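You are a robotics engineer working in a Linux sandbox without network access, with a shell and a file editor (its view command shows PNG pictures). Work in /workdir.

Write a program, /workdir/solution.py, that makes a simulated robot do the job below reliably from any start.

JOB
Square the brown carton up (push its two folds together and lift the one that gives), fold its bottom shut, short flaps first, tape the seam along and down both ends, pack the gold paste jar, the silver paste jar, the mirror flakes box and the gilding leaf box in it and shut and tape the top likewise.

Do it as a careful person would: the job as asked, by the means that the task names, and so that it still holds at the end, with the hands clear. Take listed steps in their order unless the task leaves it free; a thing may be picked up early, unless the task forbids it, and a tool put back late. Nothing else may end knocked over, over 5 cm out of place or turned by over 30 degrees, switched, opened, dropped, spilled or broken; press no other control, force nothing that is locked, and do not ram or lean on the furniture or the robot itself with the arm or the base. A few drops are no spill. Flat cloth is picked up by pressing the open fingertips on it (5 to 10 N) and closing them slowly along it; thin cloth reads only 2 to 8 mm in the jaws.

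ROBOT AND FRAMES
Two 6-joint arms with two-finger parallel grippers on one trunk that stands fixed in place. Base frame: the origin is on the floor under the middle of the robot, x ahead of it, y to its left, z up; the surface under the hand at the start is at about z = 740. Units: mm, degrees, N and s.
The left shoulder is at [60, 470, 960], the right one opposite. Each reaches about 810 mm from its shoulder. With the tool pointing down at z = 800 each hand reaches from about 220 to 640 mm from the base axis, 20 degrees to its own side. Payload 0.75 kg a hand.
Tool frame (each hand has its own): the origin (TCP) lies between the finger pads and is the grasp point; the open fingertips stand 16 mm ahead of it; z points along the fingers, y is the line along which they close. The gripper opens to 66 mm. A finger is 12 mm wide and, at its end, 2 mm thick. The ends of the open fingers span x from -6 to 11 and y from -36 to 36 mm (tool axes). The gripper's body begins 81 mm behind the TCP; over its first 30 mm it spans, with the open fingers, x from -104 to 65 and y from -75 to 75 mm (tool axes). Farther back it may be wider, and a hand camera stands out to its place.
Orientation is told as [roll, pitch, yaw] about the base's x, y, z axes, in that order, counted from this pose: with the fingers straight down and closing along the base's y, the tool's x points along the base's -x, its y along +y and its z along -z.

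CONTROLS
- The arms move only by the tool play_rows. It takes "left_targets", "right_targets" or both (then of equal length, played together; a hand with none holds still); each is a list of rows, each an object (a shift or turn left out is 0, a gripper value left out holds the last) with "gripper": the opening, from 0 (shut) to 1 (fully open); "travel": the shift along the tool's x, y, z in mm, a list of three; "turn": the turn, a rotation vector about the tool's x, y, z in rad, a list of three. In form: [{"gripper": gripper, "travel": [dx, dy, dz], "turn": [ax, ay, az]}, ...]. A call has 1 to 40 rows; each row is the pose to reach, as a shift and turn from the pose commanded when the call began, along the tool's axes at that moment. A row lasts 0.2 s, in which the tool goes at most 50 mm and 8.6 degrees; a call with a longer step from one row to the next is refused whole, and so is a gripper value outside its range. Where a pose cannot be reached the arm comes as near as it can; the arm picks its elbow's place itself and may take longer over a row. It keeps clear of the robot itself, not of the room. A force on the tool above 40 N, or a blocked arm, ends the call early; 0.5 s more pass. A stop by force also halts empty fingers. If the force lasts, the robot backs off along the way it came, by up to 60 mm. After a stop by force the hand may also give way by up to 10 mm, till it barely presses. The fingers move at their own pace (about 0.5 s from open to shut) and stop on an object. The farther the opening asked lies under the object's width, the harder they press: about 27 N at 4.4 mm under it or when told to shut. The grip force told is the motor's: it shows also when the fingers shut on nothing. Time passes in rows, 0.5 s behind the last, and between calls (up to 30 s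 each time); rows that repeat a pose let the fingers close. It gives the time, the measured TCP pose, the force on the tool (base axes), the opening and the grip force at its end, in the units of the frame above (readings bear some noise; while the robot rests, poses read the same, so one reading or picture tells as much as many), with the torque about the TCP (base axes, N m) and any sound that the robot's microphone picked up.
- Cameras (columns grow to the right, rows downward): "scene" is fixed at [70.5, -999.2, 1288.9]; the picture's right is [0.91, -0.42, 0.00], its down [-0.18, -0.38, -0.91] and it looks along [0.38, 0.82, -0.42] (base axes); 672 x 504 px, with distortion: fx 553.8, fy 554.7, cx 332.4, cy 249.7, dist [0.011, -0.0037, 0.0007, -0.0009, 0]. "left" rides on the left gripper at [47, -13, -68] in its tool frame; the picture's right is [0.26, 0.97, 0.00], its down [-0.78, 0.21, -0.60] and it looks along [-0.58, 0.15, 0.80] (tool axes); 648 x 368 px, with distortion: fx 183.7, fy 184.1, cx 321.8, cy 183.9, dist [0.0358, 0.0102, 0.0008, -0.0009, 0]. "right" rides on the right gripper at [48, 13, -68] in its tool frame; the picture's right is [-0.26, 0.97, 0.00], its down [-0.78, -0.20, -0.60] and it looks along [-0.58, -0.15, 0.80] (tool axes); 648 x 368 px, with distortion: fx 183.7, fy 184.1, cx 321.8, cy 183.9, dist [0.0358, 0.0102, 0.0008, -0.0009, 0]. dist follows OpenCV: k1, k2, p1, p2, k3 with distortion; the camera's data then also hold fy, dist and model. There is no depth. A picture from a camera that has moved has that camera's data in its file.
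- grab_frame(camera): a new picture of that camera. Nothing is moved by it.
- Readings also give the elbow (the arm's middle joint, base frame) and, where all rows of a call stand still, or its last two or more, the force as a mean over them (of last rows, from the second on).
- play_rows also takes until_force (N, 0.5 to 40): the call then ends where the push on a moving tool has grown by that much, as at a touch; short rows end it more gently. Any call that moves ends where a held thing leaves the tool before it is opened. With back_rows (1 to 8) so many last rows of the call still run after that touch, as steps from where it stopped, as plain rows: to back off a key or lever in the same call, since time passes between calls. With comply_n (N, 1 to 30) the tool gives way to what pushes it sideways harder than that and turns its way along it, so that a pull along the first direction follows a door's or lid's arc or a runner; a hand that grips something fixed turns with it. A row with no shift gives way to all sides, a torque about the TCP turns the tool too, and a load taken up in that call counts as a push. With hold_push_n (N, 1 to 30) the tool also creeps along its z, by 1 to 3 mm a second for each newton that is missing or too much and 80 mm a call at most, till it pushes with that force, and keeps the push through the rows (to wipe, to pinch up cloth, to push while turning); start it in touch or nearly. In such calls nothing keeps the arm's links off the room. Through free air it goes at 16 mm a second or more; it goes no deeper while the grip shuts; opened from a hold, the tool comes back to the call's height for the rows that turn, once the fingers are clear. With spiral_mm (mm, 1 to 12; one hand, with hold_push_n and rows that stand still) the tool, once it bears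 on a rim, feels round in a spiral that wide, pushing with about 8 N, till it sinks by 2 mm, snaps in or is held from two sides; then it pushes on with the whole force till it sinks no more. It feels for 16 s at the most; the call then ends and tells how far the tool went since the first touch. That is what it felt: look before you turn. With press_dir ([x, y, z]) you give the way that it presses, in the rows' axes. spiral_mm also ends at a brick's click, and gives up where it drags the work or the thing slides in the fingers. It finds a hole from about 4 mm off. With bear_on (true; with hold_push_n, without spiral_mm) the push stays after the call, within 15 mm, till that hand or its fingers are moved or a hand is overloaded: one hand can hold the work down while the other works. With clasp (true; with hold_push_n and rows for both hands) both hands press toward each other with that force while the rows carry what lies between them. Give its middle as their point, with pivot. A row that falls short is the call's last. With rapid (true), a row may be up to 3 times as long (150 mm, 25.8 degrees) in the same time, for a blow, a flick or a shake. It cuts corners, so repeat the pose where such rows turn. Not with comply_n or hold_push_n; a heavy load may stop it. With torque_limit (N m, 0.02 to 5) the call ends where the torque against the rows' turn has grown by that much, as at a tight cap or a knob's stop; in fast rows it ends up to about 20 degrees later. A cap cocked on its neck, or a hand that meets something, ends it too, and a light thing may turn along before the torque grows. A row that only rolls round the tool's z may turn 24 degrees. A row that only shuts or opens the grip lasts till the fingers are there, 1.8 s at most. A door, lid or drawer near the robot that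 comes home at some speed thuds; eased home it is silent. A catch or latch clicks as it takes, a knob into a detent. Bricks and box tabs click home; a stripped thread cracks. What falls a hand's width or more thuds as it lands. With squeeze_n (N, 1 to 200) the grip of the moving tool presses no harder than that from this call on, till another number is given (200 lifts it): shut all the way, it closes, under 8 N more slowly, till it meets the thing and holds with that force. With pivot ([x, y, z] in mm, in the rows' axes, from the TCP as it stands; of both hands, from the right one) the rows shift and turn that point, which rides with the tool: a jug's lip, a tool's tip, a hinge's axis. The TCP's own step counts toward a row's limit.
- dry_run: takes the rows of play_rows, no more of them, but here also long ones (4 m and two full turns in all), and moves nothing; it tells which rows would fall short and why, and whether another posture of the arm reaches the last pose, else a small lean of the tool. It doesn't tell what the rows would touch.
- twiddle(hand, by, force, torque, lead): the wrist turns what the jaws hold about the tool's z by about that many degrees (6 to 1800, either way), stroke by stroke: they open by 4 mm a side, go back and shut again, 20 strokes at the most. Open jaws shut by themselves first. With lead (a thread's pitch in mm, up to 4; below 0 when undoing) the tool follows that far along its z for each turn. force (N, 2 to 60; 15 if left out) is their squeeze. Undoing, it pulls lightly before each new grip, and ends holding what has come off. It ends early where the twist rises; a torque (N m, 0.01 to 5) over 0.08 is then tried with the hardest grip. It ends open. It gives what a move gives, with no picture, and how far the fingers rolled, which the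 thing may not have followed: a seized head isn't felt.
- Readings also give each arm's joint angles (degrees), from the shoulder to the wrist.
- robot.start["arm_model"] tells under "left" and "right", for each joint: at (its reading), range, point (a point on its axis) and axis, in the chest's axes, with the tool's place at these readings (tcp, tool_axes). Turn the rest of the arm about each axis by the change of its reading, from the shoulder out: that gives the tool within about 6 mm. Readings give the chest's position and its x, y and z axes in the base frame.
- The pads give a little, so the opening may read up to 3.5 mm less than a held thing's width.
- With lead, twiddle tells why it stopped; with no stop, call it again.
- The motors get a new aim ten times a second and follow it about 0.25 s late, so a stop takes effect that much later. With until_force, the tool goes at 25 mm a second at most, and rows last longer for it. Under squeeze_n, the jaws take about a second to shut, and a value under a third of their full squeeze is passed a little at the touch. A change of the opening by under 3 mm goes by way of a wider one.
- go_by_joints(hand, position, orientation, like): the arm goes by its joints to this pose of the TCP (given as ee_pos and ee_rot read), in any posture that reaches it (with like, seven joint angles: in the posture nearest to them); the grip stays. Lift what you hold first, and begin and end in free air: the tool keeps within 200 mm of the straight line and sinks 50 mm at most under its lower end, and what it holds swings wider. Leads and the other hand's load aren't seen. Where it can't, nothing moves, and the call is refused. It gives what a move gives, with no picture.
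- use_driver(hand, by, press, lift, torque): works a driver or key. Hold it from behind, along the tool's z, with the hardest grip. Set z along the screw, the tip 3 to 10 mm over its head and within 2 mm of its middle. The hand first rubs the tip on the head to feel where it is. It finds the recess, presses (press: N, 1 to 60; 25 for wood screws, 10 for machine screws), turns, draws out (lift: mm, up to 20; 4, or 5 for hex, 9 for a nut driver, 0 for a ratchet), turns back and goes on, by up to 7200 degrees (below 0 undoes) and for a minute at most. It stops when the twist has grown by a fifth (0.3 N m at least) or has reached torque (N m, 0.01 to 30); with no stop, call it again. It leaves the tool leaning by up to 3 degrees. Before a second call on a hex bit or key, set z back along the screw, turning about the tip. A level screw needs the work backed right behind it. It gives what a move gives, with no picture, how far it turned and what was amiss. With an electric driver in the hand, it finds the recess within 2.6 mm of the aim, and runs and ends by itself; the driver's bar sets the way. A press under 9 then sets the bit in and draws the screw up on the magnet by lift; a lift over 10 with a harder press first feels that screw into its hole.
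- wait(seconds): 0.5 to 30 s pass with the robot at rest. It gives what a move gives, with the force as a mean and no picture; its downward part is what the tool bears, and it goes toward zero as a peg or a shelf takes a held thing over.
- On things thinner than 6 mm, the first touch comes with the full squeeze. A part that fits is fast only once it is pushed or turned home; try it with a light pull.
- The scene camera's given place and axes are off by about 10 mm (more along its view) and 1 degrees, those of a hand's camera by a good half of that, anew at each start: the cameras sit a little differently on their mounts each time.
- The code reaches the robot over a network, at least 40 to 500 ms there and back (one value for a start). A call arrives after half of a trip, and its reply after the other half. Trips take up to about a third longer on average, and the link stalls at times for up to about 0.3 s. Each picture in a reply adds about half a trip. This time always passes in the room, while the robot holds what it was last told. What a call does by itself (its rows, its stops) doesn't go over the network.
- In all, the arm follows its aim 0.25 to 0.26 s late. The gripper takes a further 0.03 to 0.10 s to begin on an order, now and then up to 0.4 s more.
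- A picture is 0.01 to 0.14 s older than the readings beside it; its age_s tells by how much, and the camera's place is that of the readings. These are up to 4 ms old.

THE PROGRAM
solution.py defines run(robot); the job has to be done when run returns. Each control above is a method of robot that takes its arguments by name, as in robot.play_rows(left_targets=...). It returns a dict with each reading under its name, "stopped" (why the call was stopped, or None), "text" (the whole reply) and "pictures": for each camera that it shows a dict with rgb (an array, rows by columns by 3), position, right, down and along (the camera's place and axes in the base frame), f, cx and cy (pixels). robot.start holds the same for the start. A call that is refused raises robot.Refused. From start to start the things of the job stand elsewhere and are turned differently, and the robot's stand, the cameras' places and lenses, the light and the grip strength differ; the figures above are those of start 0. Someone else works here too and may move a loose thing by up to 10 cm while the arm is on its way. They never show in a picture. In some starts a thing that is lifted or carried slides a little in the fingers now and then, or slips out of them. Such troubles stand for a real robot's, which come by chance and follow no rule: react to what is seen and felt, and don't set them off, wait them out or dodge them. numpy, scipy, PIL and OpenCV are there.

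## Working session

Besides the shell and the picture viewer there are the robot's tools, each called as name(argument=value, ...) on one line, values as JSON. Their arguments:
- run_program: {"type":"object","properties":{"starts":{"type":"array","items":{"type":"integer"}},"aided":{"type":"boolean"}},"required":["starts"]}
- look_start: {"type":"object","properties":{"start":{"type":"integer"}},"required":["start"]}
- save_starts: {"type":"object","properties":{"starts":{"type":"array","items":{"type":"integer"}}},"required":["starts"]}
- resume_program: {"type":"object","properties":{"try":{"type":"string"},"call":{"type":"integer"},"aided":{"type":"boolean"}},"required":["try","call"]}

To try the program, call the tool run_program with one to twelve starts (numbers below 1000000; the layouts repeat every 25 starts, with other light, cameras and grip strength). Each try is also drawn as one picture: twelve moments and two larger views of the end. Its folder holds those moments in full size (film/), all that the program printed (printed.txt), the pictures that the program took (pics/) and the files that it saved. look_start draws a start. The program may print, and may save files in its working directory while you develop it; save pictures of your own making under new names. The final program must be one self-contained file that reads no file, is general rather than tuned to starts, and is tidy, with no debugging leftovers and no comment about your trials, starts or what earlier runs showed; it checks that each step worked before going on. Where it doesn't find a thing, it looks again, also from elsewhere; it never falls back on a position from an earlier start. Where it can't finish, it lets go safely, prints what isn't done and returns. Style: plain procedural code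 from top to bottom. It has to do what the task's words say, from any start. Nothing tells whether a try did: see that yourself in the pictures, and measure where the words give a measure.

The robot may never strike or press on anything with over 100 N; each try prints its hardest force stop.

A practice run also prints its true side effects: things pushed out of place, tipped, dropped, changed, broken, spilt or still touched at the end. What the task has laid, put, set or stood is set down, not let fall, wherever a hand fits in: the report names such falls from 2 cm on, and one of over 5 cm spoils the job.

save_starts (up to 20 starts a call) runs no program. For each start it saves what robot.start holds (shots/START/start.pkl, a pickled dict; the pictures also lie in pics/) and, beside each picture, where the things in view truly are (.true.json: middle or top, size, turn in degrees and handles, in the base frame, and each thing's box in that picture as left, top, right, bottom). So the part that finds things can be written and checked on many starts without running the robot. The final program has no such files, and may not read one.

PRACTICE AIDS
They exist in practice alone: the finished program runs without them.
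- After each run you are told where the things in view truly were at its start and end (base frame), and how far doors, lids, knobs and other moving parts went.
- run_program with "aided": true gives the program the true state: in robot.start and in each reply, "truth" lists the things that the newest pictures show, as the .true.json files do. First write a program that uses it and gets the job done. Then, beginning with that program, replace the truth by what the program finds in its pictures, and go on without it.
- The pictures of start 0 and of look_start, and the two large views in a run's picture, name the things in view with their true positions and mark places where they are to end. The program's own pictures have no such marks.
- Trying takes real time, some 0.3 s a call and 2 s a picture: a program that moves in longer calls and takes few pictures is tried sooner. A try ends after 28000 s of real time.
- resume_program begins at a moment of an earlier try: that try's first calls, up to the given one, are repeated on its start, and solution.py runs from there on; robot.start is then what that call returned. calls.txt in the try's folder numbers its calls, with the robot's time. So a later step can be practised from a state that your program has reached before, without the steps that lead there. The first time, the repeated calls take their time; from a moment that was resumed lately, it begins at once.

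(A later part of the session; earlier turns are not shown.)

```bash
cd /workdir/dev; cat see.py
```

```text
def ramp(x, a, b):
    return np.clip((x - a) / (b - a), 0, 1)


def likeness(view, name):
    """For each pixel, how much its colour is that of the named thing. A thing's name with "+" also takes its glare."""
    if "table" not in view:
        r, g, b = np.moveaxis(cv2.GaussianBlur(view["rgb"].astype(np.float32), (0, 0), 0.7), -1, 0)
        light = r + g + b + 30
        warm, green, burnt = (r - b) / light, (g - (r + b) / 2) / light, ramp(np.maximum(r, b), 240, 250)
        table = ramp(-warm, 0.02, 0.06) * np.maximum(ramp(np.abs(green), 0.035, 0.018), burnt)
        around = lambda a: cv2.blur(a * table, (61, 61)) / (cv2.blur(table, (61, 61)) + 0.01)
        paler = ramp(warm / np.minimum(around(warm), -0.02), 0.8, 0.55) * ramp(light / (around(light) + 1), 0.75, 0.95)
        view.update({"table": np.maximum(table, burnt * ramp(warm, 0.02, 0)),
                     "carton": ramp(warm, 0.01, 0.08) * ramp(green, -0.03, -0.012) * np.maximum(ramp(green - 0.08 * warm, 0.035, 0.02), burnt),
                     "handle": ramp(warm, 0.08, 0.2) * ramp(-green, 0.04, 0.09),
                     "roll": ramp(warm, 0.1, 0.24),
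                     "gold paste jar": ramp(warm, 0.02, 0.1) * ramp(green - 0.08 * warm, 0.012, 0.028),
                     "silver paste jar": paler * ramp(warm, 0.06, 0.03) * ramp(np.abs(green), 0.022, 0.012),
                     "mirror flakes box": ramp(-warm, 0.02, 0.06) * ramp(green - 0.02 * burnt, 0.012, 0.03),
                     "gilding leaf box": ramp(-green, 0.02, 0.045) * ramp(warm, 0.1, 0.05), "glare": paler})
    if name not in view:
        view[name] = np.maximum(view[name[:-1]], view["glare"] * (1 - view["carton"] * ("gold" not in name)))
    return view[name]


def lookup(image, pixels):
    h, w = image.shape[:2]
    return image[np.clip(pixels[..., 1] + 0.5, 0, h - 1).astype(int), np.clip(pixels[..., 0] + 0.5, 0, w - 1).astype(int)]


def cone(eye, points):
    """The corners on a convex part's outline as seen from the eye, and the inward normals of the planes through them."""
    d = points - eye
    c = d @ frame(unit(d).mean(0), vec(0.6, 0.7, 0.3))
    ring = cv2.convexHull((c[:, :2] / np.maximum(c[:, 2:], 1)).astype(np.float32), returnPoints=False)[:, 0]
    return ring, unit(np.cross(d[ring], d[np.roll(ring, -1)]))


def in_sight(view, points, margin=0.04):
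    """Which points are in the picture and not behind fingers or arms."""
    cam = camera(view)
    d = unit(points - cam[0])
    seen = in_picture(view, project(view, points, cam)) & (d @ cam[1][:, 2] > 0.3)
    if view["name"] in SIDE:
        p, R = pose_at(view["name"], view["q"] + S["offset"][view["name"]])
        finger = np.array([(x, view["width"] / 2 + y, z) for xs, ys, z in (((-2, 9), (0, 2), 16), ((-28, 28), (3, 28), -45),
                                                                           ((-28, 0), (3, 28), -70)) for x in xs for y in ys])
        for side in -1, 1:
            seen &= (d @ cone(cam[0], p + (finger * (1, side, 1)) @ R.T)[1].T < -margin).any(-1)
    if "balls" not in view:
        balls = [arm_balls(h, q + S["offset"][h], opening) for h, (q, opening) in view["arms"].items()]
        view["balls"] = [np.concatenate(b) for b in zip(*balls)]
    centres, radii = view["balls"][0] - cam[0], view["balls"][1] + 4
    ahead = np.clip(d @ centres.T, 0, np.linalg.norm(points - cam[0], axis=-1, keepdims=True))
    return seen & ((centres**2).sum(1) - 2 * ahead * (d @ centres.T) + ahead**2 > radii**2).all(-1)


def outline(view, parts):
    """Points on the parts' visible outline: their weights on the parts' corners, outward normals in the picture, and names."""
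    cam, points = camera(view), np.vstack([p for _, p in parts])
    cones = [cone(cam[0], p) for _, p in parts]
    firsts = np.cumsum([0] + [len(p) for _, p in parts])
    rows = []
    for k, (ring, normals) in enumerate(cones):
        i, j = firsts[k] + ring, firsts[k] + np.roll(ring, -1)
        run = np.r_[0, np.cumsum(np.linalg.norm(unit(points[i] - cam[0]) - unit(points[j] - cam[0]), axis=1))]
        step = max(4 / view["f"], run[-1] / 40)
        at = np.interp(np.arange(step / 2, run[-1], step), run, np.arange(len(run)))
        e = at.astype(int)
        rows.append(np.c_[i[e], j[e], at - e, -normals[e], 0 * e + k])
    rows = np.vstack(rows)
    (i, j), t, out, owner = rows[:, :2].T.astype(int), rows[:, 2], rows[:, 3:6], rows[:, 6].astype(int)
    weights = np.eye(len(points))[i] * (1 - t[:, None]) + np.eye(len(points))[j] * t[:, None]
    spots, names = weights @ points, np.array([n for n, _ in parts])[owner]
    keep, far = in_sight(view, spots), np.linalg.norm(spots - cam[0], axis=1)
    for (name, part), (_, normals) in zip(parts, cones):
        matters = (names == name) | (np.linalg.norm(part.mean(0) - cam[0]) < far)
        for px in 0.3, 2, 4:
            keep &= ~(matters & ((unit(spots - cam[0]) + out * px / view["f"]) @ normals.T > 0).all(1))
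    here = project(view, spots, cam)
    normal = unit((project(view, spots + 0.2 * unit(points[j] - points[i]), cam) - here)[:, ::-1] * (1, -1))
    keep &= names != "other"
    return weights[keep], normal[keep], names[keep]


def linearise(shape, x, views):
    """For each view: the outline's pixels, how they change with x, their normals and names."""
    lines = [outline(view, shape(x)) for view in views]
    pixels = []
    for dx in np.vstack([np.eye(len(x)) * 0.05, 0 * x]):
        points = np.vstack([p for _, p in shape(x + dx)])
        pixels.append([project(view, line[0] @ points) for view, line in zip(views, lines)])
    return [(p[-1], np.stack([(q - p[-1]) / 0.05 for q in p[:-1]], -1)) + line[1:] for p, line in zip(zip(*pixels), lines)]


def likeness_at(view, names, pixels):
    values = np.zeros(pixels.shape[:-1], np.float32)
    for name in set(names):
        values[names == name] = lookup(likeness(view, name), pixels[names == name])
    return values


def search(shape, x0, sigma, views, rounds=7, tries=400):
    """Coarse fit: draw values round x0 and home in on those that put the things' colours inside the outline only."""
    random, x, spread = np.random.default_rng(0), x0, np.diag(sigma**2.0)
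    for k in range(rounds):
        dx = random.multivariate_normal(0 * x0, spread, tries)
        score = -(((x + dx - x0) / sigma)**2).sum(1) / 2
        for view, (pixels, J, normals, names) in zip(views, linearise(shape, x, views)):
            moved = pixels[:, None] + np.swapaxes(J @ dx.T, 1, 2)
            for px in (4, 10) if k < rounds / 2 else (2, 5):
                score += (likeness_at(view, names, moved - px * normals[:, None])
                          * (1 - likeness_at(view, names, moved + px * normals[:, None]))).sum(0)
        best = dx[np.argsort(-score)[:tries // 14]]
        x, spread = x + best.mean(0), 0.75 * np.cov(best.T) + 0.25 * spread
    return x


def edge_offsets(view, pixels, normals, names, reach):
    """How far along its normal each outline point is from the edge in the picture, and whether one was found."""
    s = np.arange(-reach - 4, reach + 4.1, 0.5)
    line = pixels[:, None] + s[:, None] * normals[:, None]
    like = likeness_at(view, names, line)
    step = correlate1d(like, np.r_[[1] * 6, 0, 0, 0, [-1] * 6] / 6, axis=1, mode="nearest")
    across = normals[:, None, ::-1] * (1, -1)
    colour = sum(cv2.remap(view["rgb"].astype(np.float32), (line + t * across).astype(np.float32), None, cv2.INTER_LINEAR) for t in (-1, 0, 1))
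    slope = np.linalg.norm(gaussian_filter1d(colour / 3, 1.2, axis=1, order=1), axis=2)
    slope_peak = (slope >= np.roll(slope, 1, 1)) & (slope >= np.roll(slope, -1, 1)) & (np.abs(s) <= reach)
    k = np.clip((slope_peak * np.sqrt(slope) * np.maximum(step, 0)**2 * np.exp(-(s / reach)**2)).argmax(1), 1, len(s) - 2)
    n = np.arange(len(k))
    a, b, c = slope[n, k - 1], slope[n, k], slope[n, k + 1]
    return s[k] + 0.25 * np.clip((c - a) / (2 * b - a - c + 1e-6), -1, 1), slope_peak[n, k] & (step[n, k] > 0.35)


def refine(shape, x, x0, sigma, views, reaches=(6, 3, 2.5)):
    """Fine fit to the edges in the pictures. Gives the values, and the share of the first thing's outline that was found;
    an edge is only missed where the table is behind it."""
    for reach in reaches:
        rows = []
        for view, (pixels, J, normals, names) in zip(views, linearise(shape, x, views)):
            if len(pixels):
                due = lookup(S["room"], cell_of(on_level(view, pixels, TABLE))) * (rays(view, pixels)[:, 2] < 0) > 10
                rows.append((np.einsum("ij,ijk->ik", normals, J), *edge_offsets(view, pixels, normals, names, reach), due, names))
        if not rows:
            return x, 0.0
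        A, miss, found, due, names = map(np.concatenate, zip(*rows))
        dx = 0 * x
        for scale in np.geomspace(reach / 2, 0.5, 6):
            w = found / (1 + ((miss - A @ dx) / scale)**2)
            dx = np.linalg.solve((A.T * w) @ A + np.diag(sigma**-2.0), (A.T * w) @ miss + (x0 - x) / sigma**2)
        x = x + dx
    own = names == shape(x)[0][0]
    good = own & found & (np.abs(miss - A @ dx) < 1.5)
    return x, good.sum() / ((good | own & due).sum() + 3)


def fit(shape, x0, sigma, views, rounds=4):
    return refine(shape, search(shape, x0, sigma, views, rounds, 50 * rounds), x0, 2 * sigma, views, (5, 3, 2.5))


ARM_SIGMA = vec(1, 1, 1, 3, 3, 3, 6, 6, 6, 0.7, 0.7, 0.7, 5, 5, 5, 1, 1, 1)


def set_arm(hand, x):
    R = rot(x[15:18], 1)
    S["offset"][hand], S["mount"][hand], S["base"][hand] = x[:6], x[6:12], (shoulder(hand) - R @ shoulder(hand) + x[12:15], R)


def carton_parts(boxes):
    return [("carton", corners(box)) for box in boxes]


def flat_boxes(at):
    return panels(lying(*at, 2.2), 2.2)


CELL = 5
GRID = np.stack(np.meshgrid(np.arange(150, 851.0, CELL), np.arange(-850, 501.0, CELL), [0], indexing="ij"), -1)[:, :, 0]


def cell_of(points):
    return (points[..., 1::-1] - GRID[0, 0, 1::-1]) / CELL


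def plan_view(views, name, z, cells=GRID):
    """The likeness on a level over the table, averaged over the views that see each cell; near, steep views count most."""
    total, count, points = 0, 0.02, cells + (TABLE + z) * Z
    for view in views:
        d = camera(view)[0] - points
        weight = in_sight(view, points) * np.maximum(unit(d)[..., 2], 0)**3
        total, count = total + weight * lookup(likeness(view, name), project(view, points)), count + weight
    return (total / count).astype(np.float32)


def matches(terms, yaws, bias=0, count=1):
    """The places and turns at which the stamps (functions of x and y) add up highest over their maps."""
    span = np.arange(-62, 63) * CELL
    x, y = np.meshgrid(span, span, indexing="ij")
    scores, found = [], []
    for yaw in yaws:
        c, s = cs(yaw)
        kernels = [(m, stamp(c * x + s * y, c * y - s * x).astype(np.float32)) for m, stamp in terms]
        scores.append(bias + sum(cv2.filter2D(m, -1, k / k.sum(), borderType=cv2.BORDER_CONSTANT) for m, k in kernels))
    score, turn = np.max(scores, 0), np.argmax(scores, 0)
    for _ in range(count):
        cell = np.unravel_index(score.argmax(), score.shape)
        found.append(vec(*GRID[cell][:2], yaws[turn[cell]]))
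        score[np.linalg.norm(GRID - GRID[cell], axis=-1) < 50] = -99
    return found


def oblong(x0, y0, a, b, rim=0):
    """A stamp: a rectangle, or the rim round it."""
    def inside(x, y):
        out = np.maximum(np.abs(x - x0) - a, np.abs(y - y0) - b)
        return (out > 5) & (out < 5 + rim) if rim else out < 0
    return inside


def spot_flat(views):
    brown, blue = plan_view(views, "carton", 8), plan_view(views, "table", 0)
    return matches([(brown - blue, oblong(70, 0, 170, 116)), (blue, oblong(70, 0, 170, 116, 35))], range(-180, 0, 6))[0]


def right_way_round(flat, views):
    """The flat's outline is the same after a half turn; the dark slots between its upper flaps are not."""
    ways = [flat, np.r_[flat[:2] + 140 * vec(*cs(flat[2])), wrap(flat[2] + 180)]]
    dark = [0, 0]
    for k, (x, y, yaw) in enumerate(ways):
        points = vec(x, y, TABLE + 10) + np.array([[(u, v, 0) for u in range(28, 53)] for v in (-100, -80, -60, 60, 80, 100)]) @ rot(Z, yaw).T
        for view in views:
            red = lookup(view["rgb"], project(view, points))[..., 0] + 9.0
            dark[k] += (in_sight(view, points).all(1) * (1 - red.min(1) / np.median(red, 1))).sum()
    return ways[int(np.argmax(dark))]


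def fit_item(name, at, views):
    """An item's place and turn from a guess, and the share of its outline that bears this out."""
    others = [("other", item_points(n, a)) for n, a in S["items"].items() if n != name]
    shape = lambda x: [(name + "+", item_points(name, x, "silver" in name))] + others
    return fit(shape, at, vec(12, 12, 14), views)


def spot_item(name, views):
    a, b, high = ITEMS[name] / (2, 2, 1)
    own = plan_view(views, name, high if "silver" in name else 0.6 * high)
    taken = S["carton"] + [item_box(n, at) for n, at in S["items"].items() if n != name]
    bias = -1.0 * ((S["room"] < 15) | (plan_gap(GRID, taken) < 15))
    blue = plan_view(views, "table", high)
    terms = [(2 * np.sqrt(own) - blue, oblong(0, 0, a - 4, b - 4)), (2 * blue - own, oblong(0, 0, a, b, 20))]
    guesses = matches(terms, range(0, 180, 15 if "box" in name else 180), bias, 1 if "box" in name else 4)
    if "box" in name:
        guesses = [guesses[0] + (0, 0, turn) for turn in (0, 45, 90, 135)]
    return max((fit_item(name, at, views) for at in guesses), key=lambda f: f[1] + np.sqrt(lookup(cv2.blur(own, (7, 7)), cell_of(f[0])) + 1e-6))


def fit_gun(at, views):
    return fit(lambda x: gun_parts(gun_on_table(x)), at, vec(10, 10, 4), views)


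def spot_gun(views):
    red = plan_view(views, "handle", 35)
    terms = [(2 * red, oblong(-88, -17, 65, 11)), (red, oblong(36, 8, 25, 25)), (plan_view(views, "roll", 35), oblong(36, 8, 45, 45))]
    return fit_gun(matches(terms, range(-180, 180, 8), -1.0 * (S["room"] < 50))[0], views)


def map_table(views):
    """For each cell, how far it is inside the table's edge."""
    blue = cv2.morphologyEx(np.uint8(plan_view(views, "table", 0) > 0.6), cv2.MORPH_OPEN, np.ones((3, 3)))
    _, labels, stats, _ = cv2.connectedComponentsWithStats(blue * np.uint8(GRID[..., 0] > 185))
    cells = np.argwhere((stats[labels, 4] > 500) & (labels > 0))[:, ::-1].astype(np.int32)
    return CELL * cv2.distanceTransform(cv2.fillConvexPoly(0 * blue, cv2.convexHull(cells), 1), cv2.DIST_L2, 5)


def map_clutter(views, known):
    """For each cell, how far it is from whatever else stands on the table."""
    other = (plan_view(views, "table", 0) < 0.12) & (S["room"] > 15) & (plan_gap(GRID, known) > 15)
    return CELL * cv2.distanceTransform(1 - cv2.morphologyEx(np.uint8(other), cv2.MORPH_OPEN, np.ones((6, 6))), cv2.DIST_L2, 5)


def calibrate(views):
    """Find how the arms and cameras truly sit, and where the flat carton lies, from its outline in all views."""
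    flat, S["room"] = spot_flat(views), map_table(views)
    arms = []
    for hand in SIDE:
        def one(x):
            set_arm(hand, x)
            return carton_parts(flat_boxes(x[18:]))
        own, x0, sigma = [v for v in views if v["name"] == hand], np.r_[np.zeros(18), flat], np.r_[ARM_SIGMA, 25, 25, 6]
        arms.append(refine(one, search(one, x0, sigma, own, 9), x0, sigma, own, (10, 6, 4))[0])

    def both(x):
        set_arm("left", x[:18])
        set_arm("right", x[18:36])
        return carton_parts(flat_boxes(x[36:]))
    x, sigma, near = np.r_[arms[0][:18], arms[1]], np.r_[ARM_SIGMA, ARM_SIGMA, 99, 99, 99], [v for v in views if v["name"] in SIDE]
    for reaches in (12, 6, 3), (5, 3, 2.5):
        x[36:] = right_way_round(x[36:], near)
        x, share = refine(both, x, np.r_[np.zeros(36), x[36:]], sigma, near, reaches)

    def scene(seat):
        S["mount"]["scene"] = seat
        return carton_parts(flat_boxes(x[36:]))
    fit(scene, np.zeros(6), vec(8, 8, 8, 0.8, 0.8, 0.8), [v for v in views if v["name"] == "scene"], 7)
    return x[36:], share
```

```bash
cd /workdir/dev; cat go.py items.py
```

```text
BOTH = ("left", "right")
OTHER = {"left": "right", "right": "left"}
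WORK = vec(380, -12, -15)
REST = {h: (vec(310, -370 * SIDE[h], 1030), rot(Z, 20 * SIDE[h]) @ DOWN) for h in SIDE}


def tip(p, R, at=(3.5, 0, 16)):
    """The tool's pose that puts the fingertips at p."""
    return p - R @ at, R


def up(pose, z):
    return pose[0] + z * Z, pose[1]


def away(pose, mm):
    return pose[0] + mm * unit(Z - pose[1][:, 2]), pose[1]


def slant(F, a, b, heading):
    """The tool pointing down, turned by heading and then tipped about F's x and y."""
    return F @ rot(vec(a, b, 0), 1) @ rot(Z, heading) @ DOWN


def bearing(hand, p):
    return np.degrees(np.arctan2(p[1] - shoulder(hand)[1], p[0] - shoulder(hand)[0]))


def stretch(hand, p):
    return np.linalg.norm(p[..., :2] - shoulder(hand)[:2], axis=-1)


def things(but=None):
    gun = gun_boxes(gun_on_table(S["gun"])) if but != "gun" and S["holds"]["right"] != "gun" else []
    return (S["carton"] if but != "carton" else []) + gun + [item_box(n, at) for n, at in S["items"].items() if n != but]


def route(hand, goal, other_q):
    """A joint path to the goal that keeps clear of everything, by way of higher places nearer the shoulder if need be."""
    start, best = aim(hand), (-999, None)
    for k, (rise, pull) in enumerate([(None, 0), (0, 15), (50, 30), (110, 70), (60, 150), (170, 130), (130, 240)]):
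        stops = [] if rise is None else [
            (vec(*p[:2], max(start[0][2], goal[0][2]) + rise) - min(pull, stretch(hand, p) - 230) * vec(*cs(bearing(hand, p)), 0), R)
            for p, R in (start, goal)]
        path = [S["aim"][hand]]
        try:
            for stop in stops + [goal]:
                path += swing_path(hand, stop, path[-1])
        except Trouble:
            continue
        opening = 66 * S["grip"][hand]
        gap = min(clearance(hand, path[1:], things() + [TABLE_TOP, STAND], opening), arm_gap({hand: path, OTHER[hand]: [other_q]}, opening))
        best = max(best, (gap - k / 2, path[1:]), key=lambda b: b[0])
        if gap > 15:
            break
    if best[0] < -8:
        raise Trouble(f"the {hand} hand has no clear way to {np.round(goal[0])} {best[0]:.0f}")
    return best[1]


def travel(goals, grip=None):
    """Move through free air, the hands in the order given where they can't go together."""
    ends, paths = dict(S["aim"]), {}
    S["grip"].update(grip or {})
    for hand, goal in goals.items():
        paths[hand] = route(hand, goal, ends[OTHER[hand]])
        ends[hand] = paths[hand][-1]
    if len(paths) == 1 or arm_gap(paths) > 15:
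        return play(paths)
    for hand in paths:
        play({hand: paths[hand]})


def look(*names):
    return [view_of(name, S["robot"].grab_frame(camera=name)["pictures"][name]) for name in names]


def gaze(hand, target, far=370, steep=47, aside=0):
    """A pose on the hand's own side from which its camera sees the target over the fingers."""
    R = rot(Z, bearing(hand, target) + aside) @ rot(Y, steep - 90) @ DOWN
    eye = target - far * R[:, 2]
    return tip(eye, R @ rot(Y, 12), (48, 13 * SIDE[hand], -68))


def look_at(target, steep=47, aside=0):
    """Pictures of a place from the scene camera and from each free hand that can get a view of it."""
    goals = {}
    for hand in BOTH:
        poses = [gaze(hand, target, far, s, aside) for far, s in ((370, steep), (350, 62), (330, 75), (450, 42), (560, 35))]
        for pose in poses * (not S["holds"][hand]):
            path = trace(hand, [pose])
            if path and ease(path) > 6 and stretch(hand, pose[0]) > 260:
                goals[hand] = pose
                break
    travel(goals, {hand: 1 for hand in goals})
    return look(*goals, "scene")


SURVEY = {"left": [(330, 260, 1000, 0, 10, 0), (260, 100, 970, -20, -10, -10), (300, 120, 910, -20, -30, -50),
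                   (400, 100, 920, -30, 20, -120), (460, 280, 890, -40, 40, 10), (360, 140, 920, -50, 20, 30),
                   (280, 300, 980, -50, -40, 130), (300, 240, 940, -40, 30, 20)],
          "right": [(380, -180, 1020, 0, 10, 30), (260, -160, 1000, 20, -20, 30), (280, -440, 1020, 10, -40, 60),
                    (400, -460, 940, 40, 10, 60), (330, -450, 1000, 0, 10, -10), (460, -460, 940, 50, -30, -110),
                    (260, -360, 960, 50, -30, -100), (400, -340, 980, 20, 10, 10)]}


def survey():
    """Look the table over from many sides, calibrate on the flat carton and find everything."""
    views = []
    for order in range(8), range(6, -1, -1):
        for k in order:
            swing({h: (vec(*p[k][:3]) + 25 * (order.step < 0) * Z, slant(np.eye(3), *p[k][3:])) for h, p in SURVEY.items()})
            views += look(*BOTH)
        views += look("scene")
        at, share = calibrate(views)
        if share > 0.6:
            break
    else:
        raise Trouble("I can't make out the flat carton")
    set_carton("lying", np.r_[at, 2.2])
    S["room"] = map_table(views)
    S["gun"] = spot_gun(views)[0]
    for name in sorted(ITEMS, key=lambda n: "silver" in n):
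        S["items"][name], share = spot_item(name, views)
        if share < 0.35:
            find_item(name, [])
    S["clutter"] = map_clutter(views, things())


def find(what, at, fit_at, spot, views):
    """Fit a thing where it was; if it isn't there, search the pictures, then pictures from other places."""
    last = vec(*at[:2], TABLE)
    if views:
        at, share = fit_at(at, views)
        if share > 0.45:
            return at
    for place in [last, last, vec(420, 120, TABLE), vec(520, -100, TABLE), vec(420, -380, TABLE)]:
        views = views[-4:] + look_at(place, 62, 25 * (-1)**len(views))
        at, share = spot(views)
        if share > 0.35:
            return at
    raise Trouble(f"I can't find the {what}")


def find_item(name, views):
    S["items"][name] = find(name, S["items"][name], lambda at, v: fit_item(name, at, v), lambda v: spot_item(name, v), views)


def carton_boxes(stance, x):
    """x holds the carton's place and turn, the angle between its walls and, standing, the bends of the upper flaps."""
    if stance == "lying":
        return panels(lying(*x), x[3])
    high, lower = (116.3, 0) if stance == "on its flaps" else (47.3, 90)
    return panels((vec(x[0], x[1], TABLE + high), rot(Z, x[2])), x[3], [*x[4:]] + [lower] * 4)


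def set_carton(stance, x):
    S.update(stance=stance, at=x, carton=carton_boxes(stance, x))


def set_bends(short, long):
    set_carton(S["stance"], np.r_[S["at"][:4], short, short, long, long])


def fit_carton(x, views, wide=1):
    near = [("other", corners(box)) for box in things("carton")]
    sigma = np.r_[7 * wide, 7 * wide, 2.5 * wide**0.7, 3 if x[3] > 10 else 0.5, 7, 7, 7, 7][:len(x)]
    return fit(lambda v: carton_parts(carton_boxes(S["stance"], v)) + near, x, sigma, views, 5 if wide == 1 else 10)


def find_carton(others=()):
    """Measure the carton from both sides, starting from where it should be or else from the other guesses."""
    for steep, aside in (47, 0), (62, 20), (40, -20):
        views = look_at(np.mean([box[0] for box in S["carton"]], 0), steep, aside)
        fits = []
        for x, wide in [(S["at"], 1), (S["at"], 3)] + [(x, 3) for x in others] + [(S["at"], 8)]:
            fits.append(fit_carton(x, views, wide))
            if fits[-1][1] > 0.7:
                break
        x, share = max(fits, key=lambda f: f[1])
        if share > 0.5:
            return set_carton(S["stance"], x)
    raise Trouble("the carton isn't as it should be")


def approach_carton(goals, grip):
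    """Bring the hands up to the carton, and again if it has been moved meanwhile."""
    for _ in range(3):
        travel(goals(), grip)
        x, share = fit_carton(S["at"], look(*BOTH, "scene"))
        if share > 0.4 and np.linalg.norm(x[:2] - S["at"][:2]) < 8:
            return
        before = S["at"]
        find_carton()
        if np.linalg.norm(before[:2] - S["at"][:2]) < 8:
            return travel(goals(), grip)
    raise Trouble("the carton keeps moving")


def zone(at, u0, u1, half):
    return block((vec(at[0], at[1], TABLE), rot(Z, at[2])), (u0 + u1) / 2 * X, ((u1 - u0) / 2, half, 1))


WORK_ZONE = [zone(WORK, -118, 118, 88), zone(WORK, -175, 190, 42)]
OPEN_CARTON = carton_boxes("upright", np.r_[WORK, 90, 0, 0, -55, -55])


def fits_in(hand, pose, boxes, gap=6):
    """Whether the open hand can come down to this pose and leave it again."""
    path = trace(hand, [pose, away(pose, 70)])
    return bool(path) and ease(path) > 2.5 and min(clearance(hand, path, boxes + [STAND]), clearance(hand, path, [TABLE_TOP], first=12)) > gap


def grasp_pose(name, at, heading, lean, side):
    R = rot(Z, heading) @ rot(X, side) @ rot(Y, -lean) @ DOWN
    return tip(vec(at[0], at[1], TABLE + max(ITEMS[name][2] - 16, 4 + 0.58 * abs(side))), R)


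def grasps(name, at, boxes, packing):
    """The ways to take hold of an item, best first: hand, heading, lean and sideways lean."""
    ways = []
    for hand in BOTH:
        ahead = bearing(hand, at)
        headings = [(ahead + turn, 0) for turn in range(-75, 76, 25)] if "jar" in name else [
            (at[2] + turn + off, off) for turn in (0, 180) for off in (0, -14, 14)]
        for heading, off in headings * int(stretch(hand, at) < 780):
            for lean in (10, 18, 28) if packing else (0, 15, 30, 42, 52):
                for side in 0, -10, 10, -19, 19:
                    cost = abs(lean - 15) + 2 * abs(side) + 3 * abs(off) + abs(wrap(heading - ahead)) / 6 + stretch(hand, at) / 10
                    ways += [(cost, hand, heading, lean, side)] * int(abs(wrap(heading - ahead)) < 115)
    return (way[1:] for way in sorted(ways) if fits_in(way[1], grasp_pose(name, at, *way[2:]), boxes))


def take_item(name, plan):
    """Pick an item up. plan gives the grasp, and whatever goes with it, for where the item is."""
    for _ in range(5):
        way, rest = plan()
        hand, before = way[0], S["items"][name]
        travel({OTHER[hand]: REST[OTHER[hand]], hand: away(grasp_pose(name, before, *way[1:]), 65)}, {hand: 1})
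        find_item(name, look(hand))
        at = S["items"][name]
        turn = wrap(at[2] - before[2], 180) * ("box" in name)
        pose = grasp_pose(name, at, way[1] + turn, *way[2:])
        if steps(aim(hand), away(pose, 65), 10, 8) < 1 and trace(hand, [pose]):
            break
    else:
        raise Trouble(f"I can't get at the {name}")
    move({hand: away(pose, 32)}, mm=15)
    settle(hand, within=2.5)
    move({hand: pose}, mm=10)
    if not -9 < jaws(hand, 0) - ITEMS[name][1] < 6:
        jaws(hand, 1)
        raise Trouble(f"I didn't get hold of the {name}")
    S["holds"][hand], S["held"][hand] = name, np.array([(3.5, 0, 16, ITEMS[name][0] / 2 + 2)])
    S["home"] = hand, name, S["items"].pop(name), pose
    move({hand: away(pose, 70)}, mm=20)
    return hand, rest


def let_go(hand, pose):
    """Lower the held item to this pose and open the fingers."""
    name = S["holds"][hand]
    if width(hand) < 25:
        raise Trouble(f"the {name} has slipped from the fingers")
    move({hand: pose}, mm=5)
    jaws(hand, (ITEMS[name][1] + 13) / 66)
    S["holds"][hand], S["held"][hand] = None, np.zeros((0, 4))


def parking(name, now, later):
    """The cheapest grasp and free place to put an item aside: outside the zones needed now and, if it can be, later."""
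    at, boxes, found = S["items"][name], things(name), []
    for hand in BOTH:
        way = next((way for way in grasps(name, at, boxes, False) if way[0] == hand), None)
        cells = GRID[::2, ::2][stretch(hand, GRID[::2, ::2]) < 665]
        spots = np.vstack([np.c_[cells[:, :2], bearing(hand, cells.T) + turn] for turn in (0, -25, 25, -50, 50)])
        half = 20 * ("box" in name) * np.c_[np.transpose(cs(spots[:, 2])), 0 * spots[:, 2]]
        ends = np.stack([spots - half, spots + half])
        free = ((lookup(S["room"], cell_of(ends)) > 28) & (lookup(S["clutter"], cell_of(ends)) > 65) & (plan_gap(ends, now) > 42)
                & (plan_gap(ends, boxes) > 46) & (plan_gap(ends, gun_boxes(gun_on_table(S["gun"]))) > 100)).all(0)
        cost = (np.linalg.norm(spots[:, :2] - at[:2], axis=1) + 2000 * (plan_gap(ends, later) < 42).any(0)
                + 3 * np.maximum(np.abs(stretch(hand, spots) - 450) - 120, 0) + 2 * np.abs(spots[:, 2] - bearing(hand, spots.T)))
        order = np.flatnonzero(free & bool(way))[np.argsort(cost[free & bool(way)])]
        for k in np.r_[order[:300], order[300::20]]:
            spot = spots[k]
            if fits_in(hand, grasp_pose(name, spot, spot[2], *way[2:]), boxes, 10) and (
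                    cost[k] > 2000 or fits_in(hand, grasp_pose(name, spot, spot[2], 24, 0), OPEN_CARTON, 15)):
                found.append((cost[k] + 4 * way[2] + 6 * abs(way[3]), way, spot))
                break
    return min(found, key=lambda f: f[0], default=None)


def put_aside(name, now, later):
    def plan():
        found = parking(name, now, later)
        if not found:
            raise Trouble(f"there is no room to put the {name} aside")
        _, way, to = found
        return way, (to, grasp_pose(name, to, to[2], *way[2:]))
    hand, (to, pose) = take_item(name, plan)
    travel({hand: away(pose, 70)})
    move({hand: away(pose, 18)}, mm=20)
    settle(hand, within=3)
    let_go(hand, pose)
    S["items"][name] = to
    move({hand: away(pose, 65)}, mm=20)
    find_item(name, look(hand))


def in_the_way(zones):
    return [name for name, at in S["items"].items() if plan_gap(np.vstack([item_points(name, at), at]), zones).min() < 4]


def make_room(now, later):
    """Move the items out of the zones needed now. Those that will be in the way later, or hard to pack, go too if there is
    a place where they can stay; the ones farthest from the right hand have the least choice and go first."""
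    for _ in range(9):
        urgent = in_the_way(now)
        awkward = [n for n, at in S["items"].items() if n in in_the_way(later) or not any(grasps(n, at, OPEN_CARTON, True))]
        for name in sorted(set(urgent + awkward), key=lambda n: -stretch("right", S["items"][n])):
            found = parking(name, now, later)
            if found and (name in urgent or found[0] < 2000):
                put_aside(name, now, later)
                break
        else:
            break
    if in_the_way(now):
        raise Trouble("I can't make room on the table")
```

```bash
cd /workdir/dev; cat flat.py main.py dbg2.py
```

```text
def on_flat(at, u, v, z):
    return vec(at[0], at[1], TABLE) + rot(Z, at[2]) @ vec(u, v, z)


def at_fold(hand, at, u, z):
    """A fingertip set like a chisel against the flat's fold; the right jaws stay a little open to take the fold between them."""
    c, s = cs(55)
    R = rot(Z, at[2]) @ frame(vec(-SIDE[hand] * c, 0, -s), SIDE[hand] * Z)
    return tip(on_flat(at, u, 0, z), R, (3.5, -2 if hand == "left" else 7.2, 16))


def on_arc(at, angle, radius=140):
    return at_fold("right", at, 100 + radius * cs(angle)[0], BOARD + radius * cs(angle)[1])


def stand_up_path(at):
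    """Poses of the right hand that pinches the squared carton's upper bottom flap and stands it at the work place."""
    start = compose(lying(*at), (vec(70 * cs(at[3])[0], -73, -102), np.eye(3)))[0]
    end, poses = on_flat(WORK, 0, -71.7, 219), []
    for t in np.linspace(0, 1, 31):
        k = ramp(t, 0.12, 0.88)
        pitch = 18 + 72 * ramp(t, 0.12, 0.7)
        c, s = cs(pitch)
        p = start + (end - start) * k - 40 * np.sin(np.pi * k) * Y
        p[2] = TABLE + np.interp(t, [0, 0.12, 0.88, 1], [-51, 42, 42, 0]) + 219 * s + 146 * c
        poses.append((p, rot(Z, at[2] + (WORK[2] - 180 - at[2]) * k) @ frame(vec(0, c, -s), -vec(0, s, c))))
    return poses


def squaring_zone(at):
    return [zone(at, -145, 250, 125), zone(at, -240, 380, 42)]


def flat_gap(at):
    """How far the flat carton lying here is from the tape gun and the other things that have to stay put."""
    rim = np.array([on_flat(at, u, v, 0) for u in np.linspace(-100, 241, 9) for v in np.linspace(-117, 117, 7 if u in (-100, 241) else 2)])
    return min(lookup(S["clutter"], cell_of(rim)).min(), plan_gap(rim, gun_boxes(gun_on_table(S["gun"]))).min())


def can_square(at, spare):
    """Whether the flat can be squared and stood up where it lies, with this much to spare."""
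    feet = np.array([on_flat(at, u, v, 0) for u in (-115, 255) for v in (-40, 40)])
    if lookup(S["room"], cell_of(feet)).min() < 10 + spare:
        return False
    moves = [("left", [at_fold("left", at, u, z) for u, z in ((-95, 2), (-150, 70), (-220, 170))]),
             ("right", [on_arc(at, a, 150 - a / 14) for a in range(0, 141, 20)]), ("right", stand_up_path(np.r_[at[:3], 87]))]
    for hand, poses in moves:
        path = trace(hand, poses)
        if not path or ease(path) < 4 + spare / 3 or clearance(hand, path[:4], gun_boxes(gun_on_table(S["gun"])) + [STAND], 10) < 4 + spare:
            return False
    return True


def slide(start, end, lag):
    """The flat's places on its way from start to end, turning about its middle once it has gone a share lag of the way."""
    a, b, turn = on_flat(start, 70, 0, 0), on_flat(end, 70, 0, 0), np.clip(wrap(end[2] - start[2]), -125, 125)
    places = []
    for t in np.linspace(0, 1, 9):
        yaw = start[2] + turn * ramp(t, lag, 1)
        places.append(np.r_[(a + (b - a) * ramp(t, 0, 1 - lag))[:2] - 70 * vec(*cs(yaw)), yaw])
    return places


def pressing(hand, places, u, v):
    """Poses of the shut fingers that press on this spot of the flat all along its way, or None."""
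    points = np.array([on_flat(at, u, v, 9) for at in places])
    lean = np.interp(stretch(hand, points).max(), [300, 520, 600, 700], [0, 15, 20, 46])
    poses = [tip(p, slant(rot(Z, bearing(hand, points[4])), 0, -lean, 0)) for p in points]
    path = trace(hand, [up(poses[0], 60)] + poses + [up(poses[-1], 60)])
    if path and ease(path) > 3 and lookup(S["room"], cell_of(points)).min() > 20 and clearance(hand, path[1::2], [STAND], 0) > 15:
        return poses, path


def pressing_both(places):
    """The best pair of such poses for both hands, or None."""
    spots = [(u, v) for u in (-70, -20, 20, 70, 120, 170, 210) for v in (-85, 0, 85)]
    ways = {h: {s: way for s in spots for way in [pressing(h, places, *s)] if way} for h in BOTH}
    pairs = [(min(ease(a[1]), ease(b[1]), 15) + min(np.hypot(i[0] - j[0], i[1] - j[1]), 240) / 15 - abs(i[1] + j[1]) / 40, a, b)
             for i, a in ways["left"].items() for j, b in ways["right"].items() if np.hypot(i[0] - j[0], i[1] - j[1]) > 140]
    pairs.sort(key=lambda pair: -pair[0])
    return next(({"left": a[0], "right": b[0]} for _, a, b in pairs if arm_gap({"left": a[1], "right": b[1]}, 0) > 20), None)


def plan_slide():
    """The shortest slide toward a place where the flat can be squared. Turning it takes both hands; where the left
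    can't reach it yet, the right brings it over without turning it."""
    def clear(places):
        return min(map(flat_gap, places)) > min(flat_gap(at), 18) - give
    at = S["at"][:3]
    ends = [vec(x, y, yaw) for x in range(370, 480, 20) for y in range(-200, 81, 20) for yaw in (-104, -90, -78)]
    ends.sort(key=lambda e: np.linalg.norm(e[:2] - at[:2]) + 2 * abs(wrap(e[2] - at[2])) + 100 * len(in_the_way(squaring_zone(e))))
    for give in 3, 12, 25:
        for end in (e for e in ends if can_square(e, 12)):
            for places in slide(at, end, 0), slide(at, end, 0.5):
                poses = clear(places) and pressing_both(places)
                if poses:
                    return places, poses
            over = slide(at, places[4], 0)
            way = clear(places) and pressing("right", over, 98, 0)
            if way and (can_square(over[-1], 12) or pressing_both(slide(over[-1], end, 0))):
                return over, {"right": way[0]}
    raise Trouble("there is no room to square the carton")


def slide_flat(places, poses):
    make_room([zone(at, -110, 250, 125) for at in places], squaring_zone(places[-1]) + WORK_ZONE)
    before = S["at"]
    approach_carton(lambda: {**REST, **{h: up(p[0], 60) for h, p in poses.items()}}, {h: 0 for h in poses})
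    if np.linalg.norm(S["at"][:2] - before[:2]) > 8:
        return
    move({h: up(p[0], 10) for h, p in poses.items()}, mm=15)
    move({h: p[0] for h, p in poses.items()}, mm=3, push={h: -8 * Z for h in poses})
    n = int(max(steps(a, b, 10, 4) for p in poses.values() for a, b in zip(p, p[1:]))) + 1
    play({h: solve(h, [between(a, b, (i + 1) / n) for a, b in zip(p, p[1:]) for i in range(n)]) for h, p in poses.items()})
    set_carton("lying", np.r_[places[-1], 2.2])
    move({h: up(p[-1], 15) for h, p in poses.items()}, mm=6, push={h: 0 * Z for h in poses})
    move({h: up(p[-1], 60) for h, p in poses.items()})


def raise_fold():
    """Push the two folds together, lift the right one over in an arc until the creases give, and ease it back."""
    approach_carton(lambda: {"left": at_fold("left", S["at"], -112, 70), "right": at_fold("right", S["at"], 254, 70)},
                    {"left": 0, "right": 0.16})
    at = S["at"]
    u = rot(Z, at[2])[:, 0]

    def tips(left, right):
        return {"left": at_fold("left", at, *left), "right": at_fold("right", at, *right)}

    def arc(a, b, push):
        play({"right": solve("right", [on_arc(at, t) for t in np.linspace(a, b, abs(b - a) // 3 + 2)[1:]]), "left": [S["aim"]["left"]]}, push=push)
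    move(tips((-108, 8), (248, 14)), mm=12)
    settle(*BOTH)
    move(tips((-107, 2), (247, 8)), mm=2, push={h: -3 * Z for h in BOTH})
    move(tips((-100, 2), (240, 8)), mm=2, push={"left": 10 * u - 3 * Z, "right": -10 * u - 2 * Z})
    for force, z in (18, 9), (24, 22):
        move(tips((-100, 2), (240, z)), mm=1.5, push={"left": force * u - 3 * Z, "right": -force * u})
    for a, b, force in (8, 20, 18), (20, 70, 12):
        across = force * unit(on_flat(at, -100, 0, 3) - on_arc(at, b)[0])
        arc(a, b, {"right": across, "left": -(across @ u) * u - 3 * Z})
    arc(70, 80, {"right": -4 * u - 10 * Z, "left": 0 * Z})
    move({"left": at_fold("left", at, -150, 70)})
    move({"left": at_fold("left", at, -220, 170)})
    arc(80, 110, {"right": -9 * Z})
    arc(110, 136, {"right": u - 8 * Z})
    hold(["right"], 10)
    arc(136, 100, {"right": -6 * Z})
    arc(100, 70, {"right": 0 * Z})
    set_carton("lying", np.r_[at[:3], 87])
    move({"right": on_arc(at, 65, 190)})


def square_up():
    for k in range(7):
        if k or S["unsure"]:
            find_carton([np.r_[S["at"][:3], wall] for wall in (2.2, 87, 65, 35)])
        if abs(S["at"][3] - 90) < 12:
            return
        if not can_square(S["at"], 0):
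            slide_flat(*plan_slide())
        else:
            make_room(squaring_zone(S["at"]), WORK_ZONE)
            raise_fold()
    raise Trouble("the carton won't stay square")


def stand_up():
    make_room(WORK_ZONE, [])
    before = lambda: tip(*stand_up_path(S["at"])[0], (0, 0, 48))
    approach_carton(lambda: {"left": REST["left"], "right": up(before(), 50)}, {"right": 0.9})
    poses = stand_up_path(S["at"])
    move({"right": before()}, mm=20)
    move({"right": poses[0]}, mm=10)
    if not 1 < jaws("right", 0) < 9:
        jaws("right", 0.9)
        move({"right": before()})
        raise Trouble("I didn't get hold of the carton's flap")
    play({"right": solve("right", [between(a, b, t) for a, b in zip(poses, poses[1:]) for t in (0.5, 1)])})
    jaws("right", 0.7)
    set_carton("on its flaps", np.r_[WORK, S["at"][3], 0, 0, 0, 0])
    move({"right": up(poses[-1], 60)})
    find_carton()


def get_clear():
    """After a mishap: stop pushing, lift the hands and put back what they hold."""
    for hand in BOTH:
        reach = [mm for mm in (70, 35, 10) if trace(hand, [away(aim(hand), mm)], S["aim"][hand])]
        with suppress(Trouble):
            move({hand: away(aim(hand), max(reach, default=0))}, mm=10, push={hand: 0 * Z})
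    for hand in BOTH:
        if S["holds"][hand] == "gun":
            put_gun_back()
        elif S["holds"][hand]:
            _, name, at, pose = S["home"]
            if width(hand) > 25:
                travel({hand: away(pose, 70)})
                let_go(hand, pose)
                move({hand: away(pose, 65)})
            S["items"][name], S["holds"][hand], S["held"][hand] = at, None, np.zeros((0, 4))


def attempt(step):
    for k in range(3):
        try:
            if k:
                get_clear()
                if "stance" in S:
                    find_carton()
            return step()
        except (Trouble, S["robot"].Refused) as trouble:
            why = trouble
    return str(why)


def run(robot):
    begin(robot)
    for hand in BOTH:
        resync(hand)
    for k, (_, step) in enumerate(STEPS):
        why = attempt(step)
        if why:
            print(f"Stopped: {why}. Not done: {', '.join(name for name, _ in STEPS[k:])}.")
            with suppress(Trouble, robot.Refused):
                get_clear()
            break
    with suppress(Trouble, robot.Refused):
        travel(REST, {hand: 1 for hand in BOTH})


import pickle, time, sys, traceback, copy
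np.set_printoptions(precision=1, suppress=True, linewidth=250)
OUT=open('out.txt','w'); TR=open('trace.txt','w'); NC=[0]; STATES={}; TRUE={}; FITS=open('fits.pkl','wb')
I=lambda v:'['+' '.join('%d'%round(x) for x in v)+']'
def P(*a): print(*a,file=OUT,flush=True); print('>>',*a,file=TR,flush=True)
def state(): return copy.deepcopy({k:v for k,v in S.items() if k not in('robot','last')})
def where(): return '>'.join(f'{f.name}:{f.lineno}' for f in traceback.extract_stack() if f.name in TOP)
TOP='survey take_item put_aside slide_flat raise_fold stand_up shut_flaps crease_short fold_long take_gun put_gun_back tape_seam turn_over splay pack get_clear find_carton find bring_back lay_tape'.split()
def gauge(p,yaw=0):
    g=S.get('gauge',(0*Z,np.eye(3))); return np.r_[g[0]+g[1]@vec(*p),yaw+turn_of(g[1])[2]]
def cpose(T):
    a=None
    for n,f in(('left wall',0),('right wall',0),('back wall',1)):
        if n in T: a=180-T[n]['now'] if f else T[n]['now']
    if a is None: return
    c,s=cs(a); A=[];B=[]
    mid={'left':vec(-100-1.7*s,0,1.7*c),'right':vec(100+1.7*s,0,-1.7*c),'front':vec(-70*c,0,-70*s-1.7),'back':vec(70*c,0,70*s+1.7)}
    for w,m in mid.items():
        n='brown carton' if w=='front' else w+' wall'
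        if n in T: A.append(m);B.append(T[n]['centre'])
        for e,k in(('top',1),('bottom',-1)):
            n=f'{w} {e} flap'
            if n in T: A.append(m+Y*k*(45.5 if w in('front','back') else 41.6)); B.append(T[n]['pivot'])
    if len(A)<4: return
    A=np.array(A);B=np.array(B); R=Rot.align_vectors(B-B.mean(0),A-A.mean(0))[0].as_matrix()
    return B.mean(0)-R@A.mean(0),R,a
def ctrue():
    c=cpose(TRUE)
    if not c: return np.zeros(6)
    p,R,a=c; lie=abs(R[2,2])>.7
    g=gauge(p-lie*70*cs(a)[0]*R[:,0],np.degrees(np.arctan2(R[1,0],R[0,0])))
    return vec(g[0],g[1],g[3] if lie else wrap(g[3],180),a if lie or R[2,1]>0 else 180-a,p[2]-740,np.degrees(np.arccos(min(1,abs(R[2,2 if lie else 1])))))
def tstr():
    T=TRUE; s='C'+I(ctrue())
    for e in('bottom','top'): s+=' '+e[0].upper()+':'+','.join(f"{T[f'{w} {e} flap']['now']:.0f}" if f'{w} {e} flap' in T else '' for w in('left','right','front','back'))
    return s
def true_at(n):
    t=TRUE.get(n); return gauge(t['centre'],t['yaw'])[[0,1,3]] if t else np.full(3,9999)
def gstr():
    t=TRUE.get('red tape gun')
    if t is None: return ''
    G0=compose(tool('right'),S['gun in hand']); c=gauge(t['centre'])[:3]; hd=gauge(t['handles'][0])[:3]
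    def res(x):
        R=rot(x,1)@G0[1]; hz=np.abs(R[2])@vec(*t['size'])
        return np.r_[c+R@vec(-93,-17,0)-hd,1.5*(np.degrees(np.arccos(R[2,2]))-t['tilt']),hz-np.ptp(t['foot_top_z']),.02*x]
    G=c,rot(least_squares(res,np.zeros(3)).x,1)@G0[1]; d=compose(inverse(G0),G); o,F=rim()
    return f" gun{I(d[0]+d[1]@GUN_GRIP-GUN_GRIP)}{I(turn_of(d[1]))} roller{I((G[0]+G[1]@ROLLER-o-BOARD*Z)@F)}"
def istr():
    o,F=rim(ctrue()); return ' '.join(f"{n[:3]}{I((gauge(TRUE[n]['centre'])[:3]-o)@F)}t{TRUE[n]['tilt']}" for n in ITEMS if n in TRUE and n not in S['items'])
class Spy:
    def __init__(s,r): s.r=r; s.start=r.start; s.Refused=r.Refused
    def __getattr__(s,n):
        def f(**k):
            x=getattr(s.r,n)(**k); NC[0]+=1
            if n!='grab_frame': TRUE.clear()
            TRUE.update({t['name'].replace('brown carton ', ''): t for t in x.get('truth',[])})
            if x.get('stopped'): P(f'#{NC[0]} STOPPED',where(),x['stopped'][:160])
            if x.get('heard') and x['heard'] not in('rip',): P(f'#{NC[0]} heard',where(),x['heard'])
            if n=='grab_frame': cv2.imwrite(f"s{NC[0]:03d}_{k['camera']}.jpg",x['pictures'][k['camera']]['rgb'][...,::-1])
            elif len(S['aim'])==2:
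                S['last']=x; t=f"#{NC[0]} {x['time_s']:.0f}s {where()} "
                for h in SIDE:
                    if h+'_targets' in k or n=='wait': t+=f"{h[0].upper()}{I(tool(h)[0])}e{I(tool(h)[0]-aim(h)[0])}F{I(x[h+'_contact_force'])}w{width(h):.0f} "
                    if np.abs(true_joints(h)-S['aim'][h]).max()>12: P(f'#{NC[0]} JOINTS',where(),h,I(true_joints(h)),I(S['aim'][h]))
                print(t+tstr()+(gstr() if S['holds']['right']=='gun' else '')+' '+(istr() if 'pack' in t or 'take_item' in t or 'aside' in t else ''),x.get('heard') or '',file=TR,flush=True)
            return x
        return f
def spy(name,after):
    f=globals()[name]
    def g(*a,**k):
        r=f(*a,**k); after(r,*a,**k); return r
    globals()[name]=g
SAVED={}
def dump(kind,args,views,r,true):
    for v in views:
        if 'id' not in v: v['id']=len(SAVED); SAVED[v['id']]=1; pickle.dump(('view',{k:x for k,x in v.items() if k=='rgb' or not(isinstance(x,np.ndarray) and x.size>999) and k!='balls'}),FITS)
    st=state()
    for k in('room','clutter'):
        if k in st: st[k]=np.uint8(np.minimum(st[k],255))
    pickle.dump((kind,dict(args=args,views=[v['id'] for v in views],S=st,r=r,true=true,where=where(),n=NC[0],T=dict(TRUE))),FITS); FITS.flush()
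def after_cal(r,views):
    t=ctrue(); R=rot(Z,r[0][2]-t[2])
    if t.any(): S['gauge']=(vec(*r[0][:2],0)-R@vec(*t[:2],0),R)
    P('calibrated',r[0]-t[:3],round(r[1],2)); dump('cal',(),views,r,t)
def after_carton(r,x,views,wide=1):
    t=ctrue(); P(f"  #{NC[0]} fit {where()} w{wide} {I(r[0])} sh{r[1]:.2f} err{r[0][:4]-t[:4] if t.any() else ''} {tstr()[tstr().index('B:'):] if len(x)>4 else ''}"); dump('carton',(x,wide),views,r,t)
def after_item(r,name,at,views):
    if 'spot_item' in [f.name for f in traceback.extract_stack()]: return
    e=r[0]-true_at(name); e[2]=wrap(e[2],180)*('box' in name); P(f"  #{NC[0]} {name[:3]} {where()} {I(r[0])} moved{I(r[0]-at)} sh{r[1]:.2f} err{I(e)}"); dump('item',(name,at),views,r,true_at(name))
def after_gun(r,at,views): P(f"  #{NC[0]} gun {I(r[0])} moved{I(r[0]-at)} sh{r[1]:.2f} err{r[0]-true_at('red tape gun')}"); dump('gun',(at,),views,r,true_at('red tape gun'))
spy('calibrate',after_cal); spy('fit_carton',after_carton); spy('fit_item',after_item); spy('fit_gun',after_gun); spy('spot_item',lambda r,n,v:after_item(r,n,r[0],v))
class Halt(BaseException): pass
def traced(k,name,f):
    def g():
        STATES[NC[0]]=(k,state()); pickle.dump(STATES,open('states.pkl','wb')); P(f"== #{NC[0]} {S['last']['time_s']:.0f}s {name} {tstr()}",istr() if k>7 else '')
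        if k>LAST: raise Halt
        try: f()
        except Exception as e:
            P('TROUBLE',repr(e),[(f.name,f.lineno) for f in traceback.extract_tb(e.__traceback__)][1:7])
            if not RETRY: raise Halt
            raise
    return name,g
STEPS=[traced(k,*s) for k,s in enumerate(STEPS)]
run0=run
def run(robot):
    global STEPS,resync,begin
    t=time.time()
    if RESUME:
        k,st=pickle.load(open(f'/workdir/runs/{RESUME[0]}/states.pkl','rb'))[RESUME[1]]; STEPS=STEPS[k:]; NC[0]=RESUME[1]; r0=resync; n=[0]
        def begin(r): S.update(st,robot=r,last=r.start)
        def resync(h):
            n[0]+=1
            if n[0]>2: r0(h)
    try: run0(Spy(robot))
    except Halt: print('halt')
    except Exception: P(traceback.format_exc()); print('EXC')
    P('END',tstr(),istr() if len(S.get('at',()))>4 else '',"real",round(time.time()-t),"calls",NC[0],'sim',S['last']['time_s'])
```

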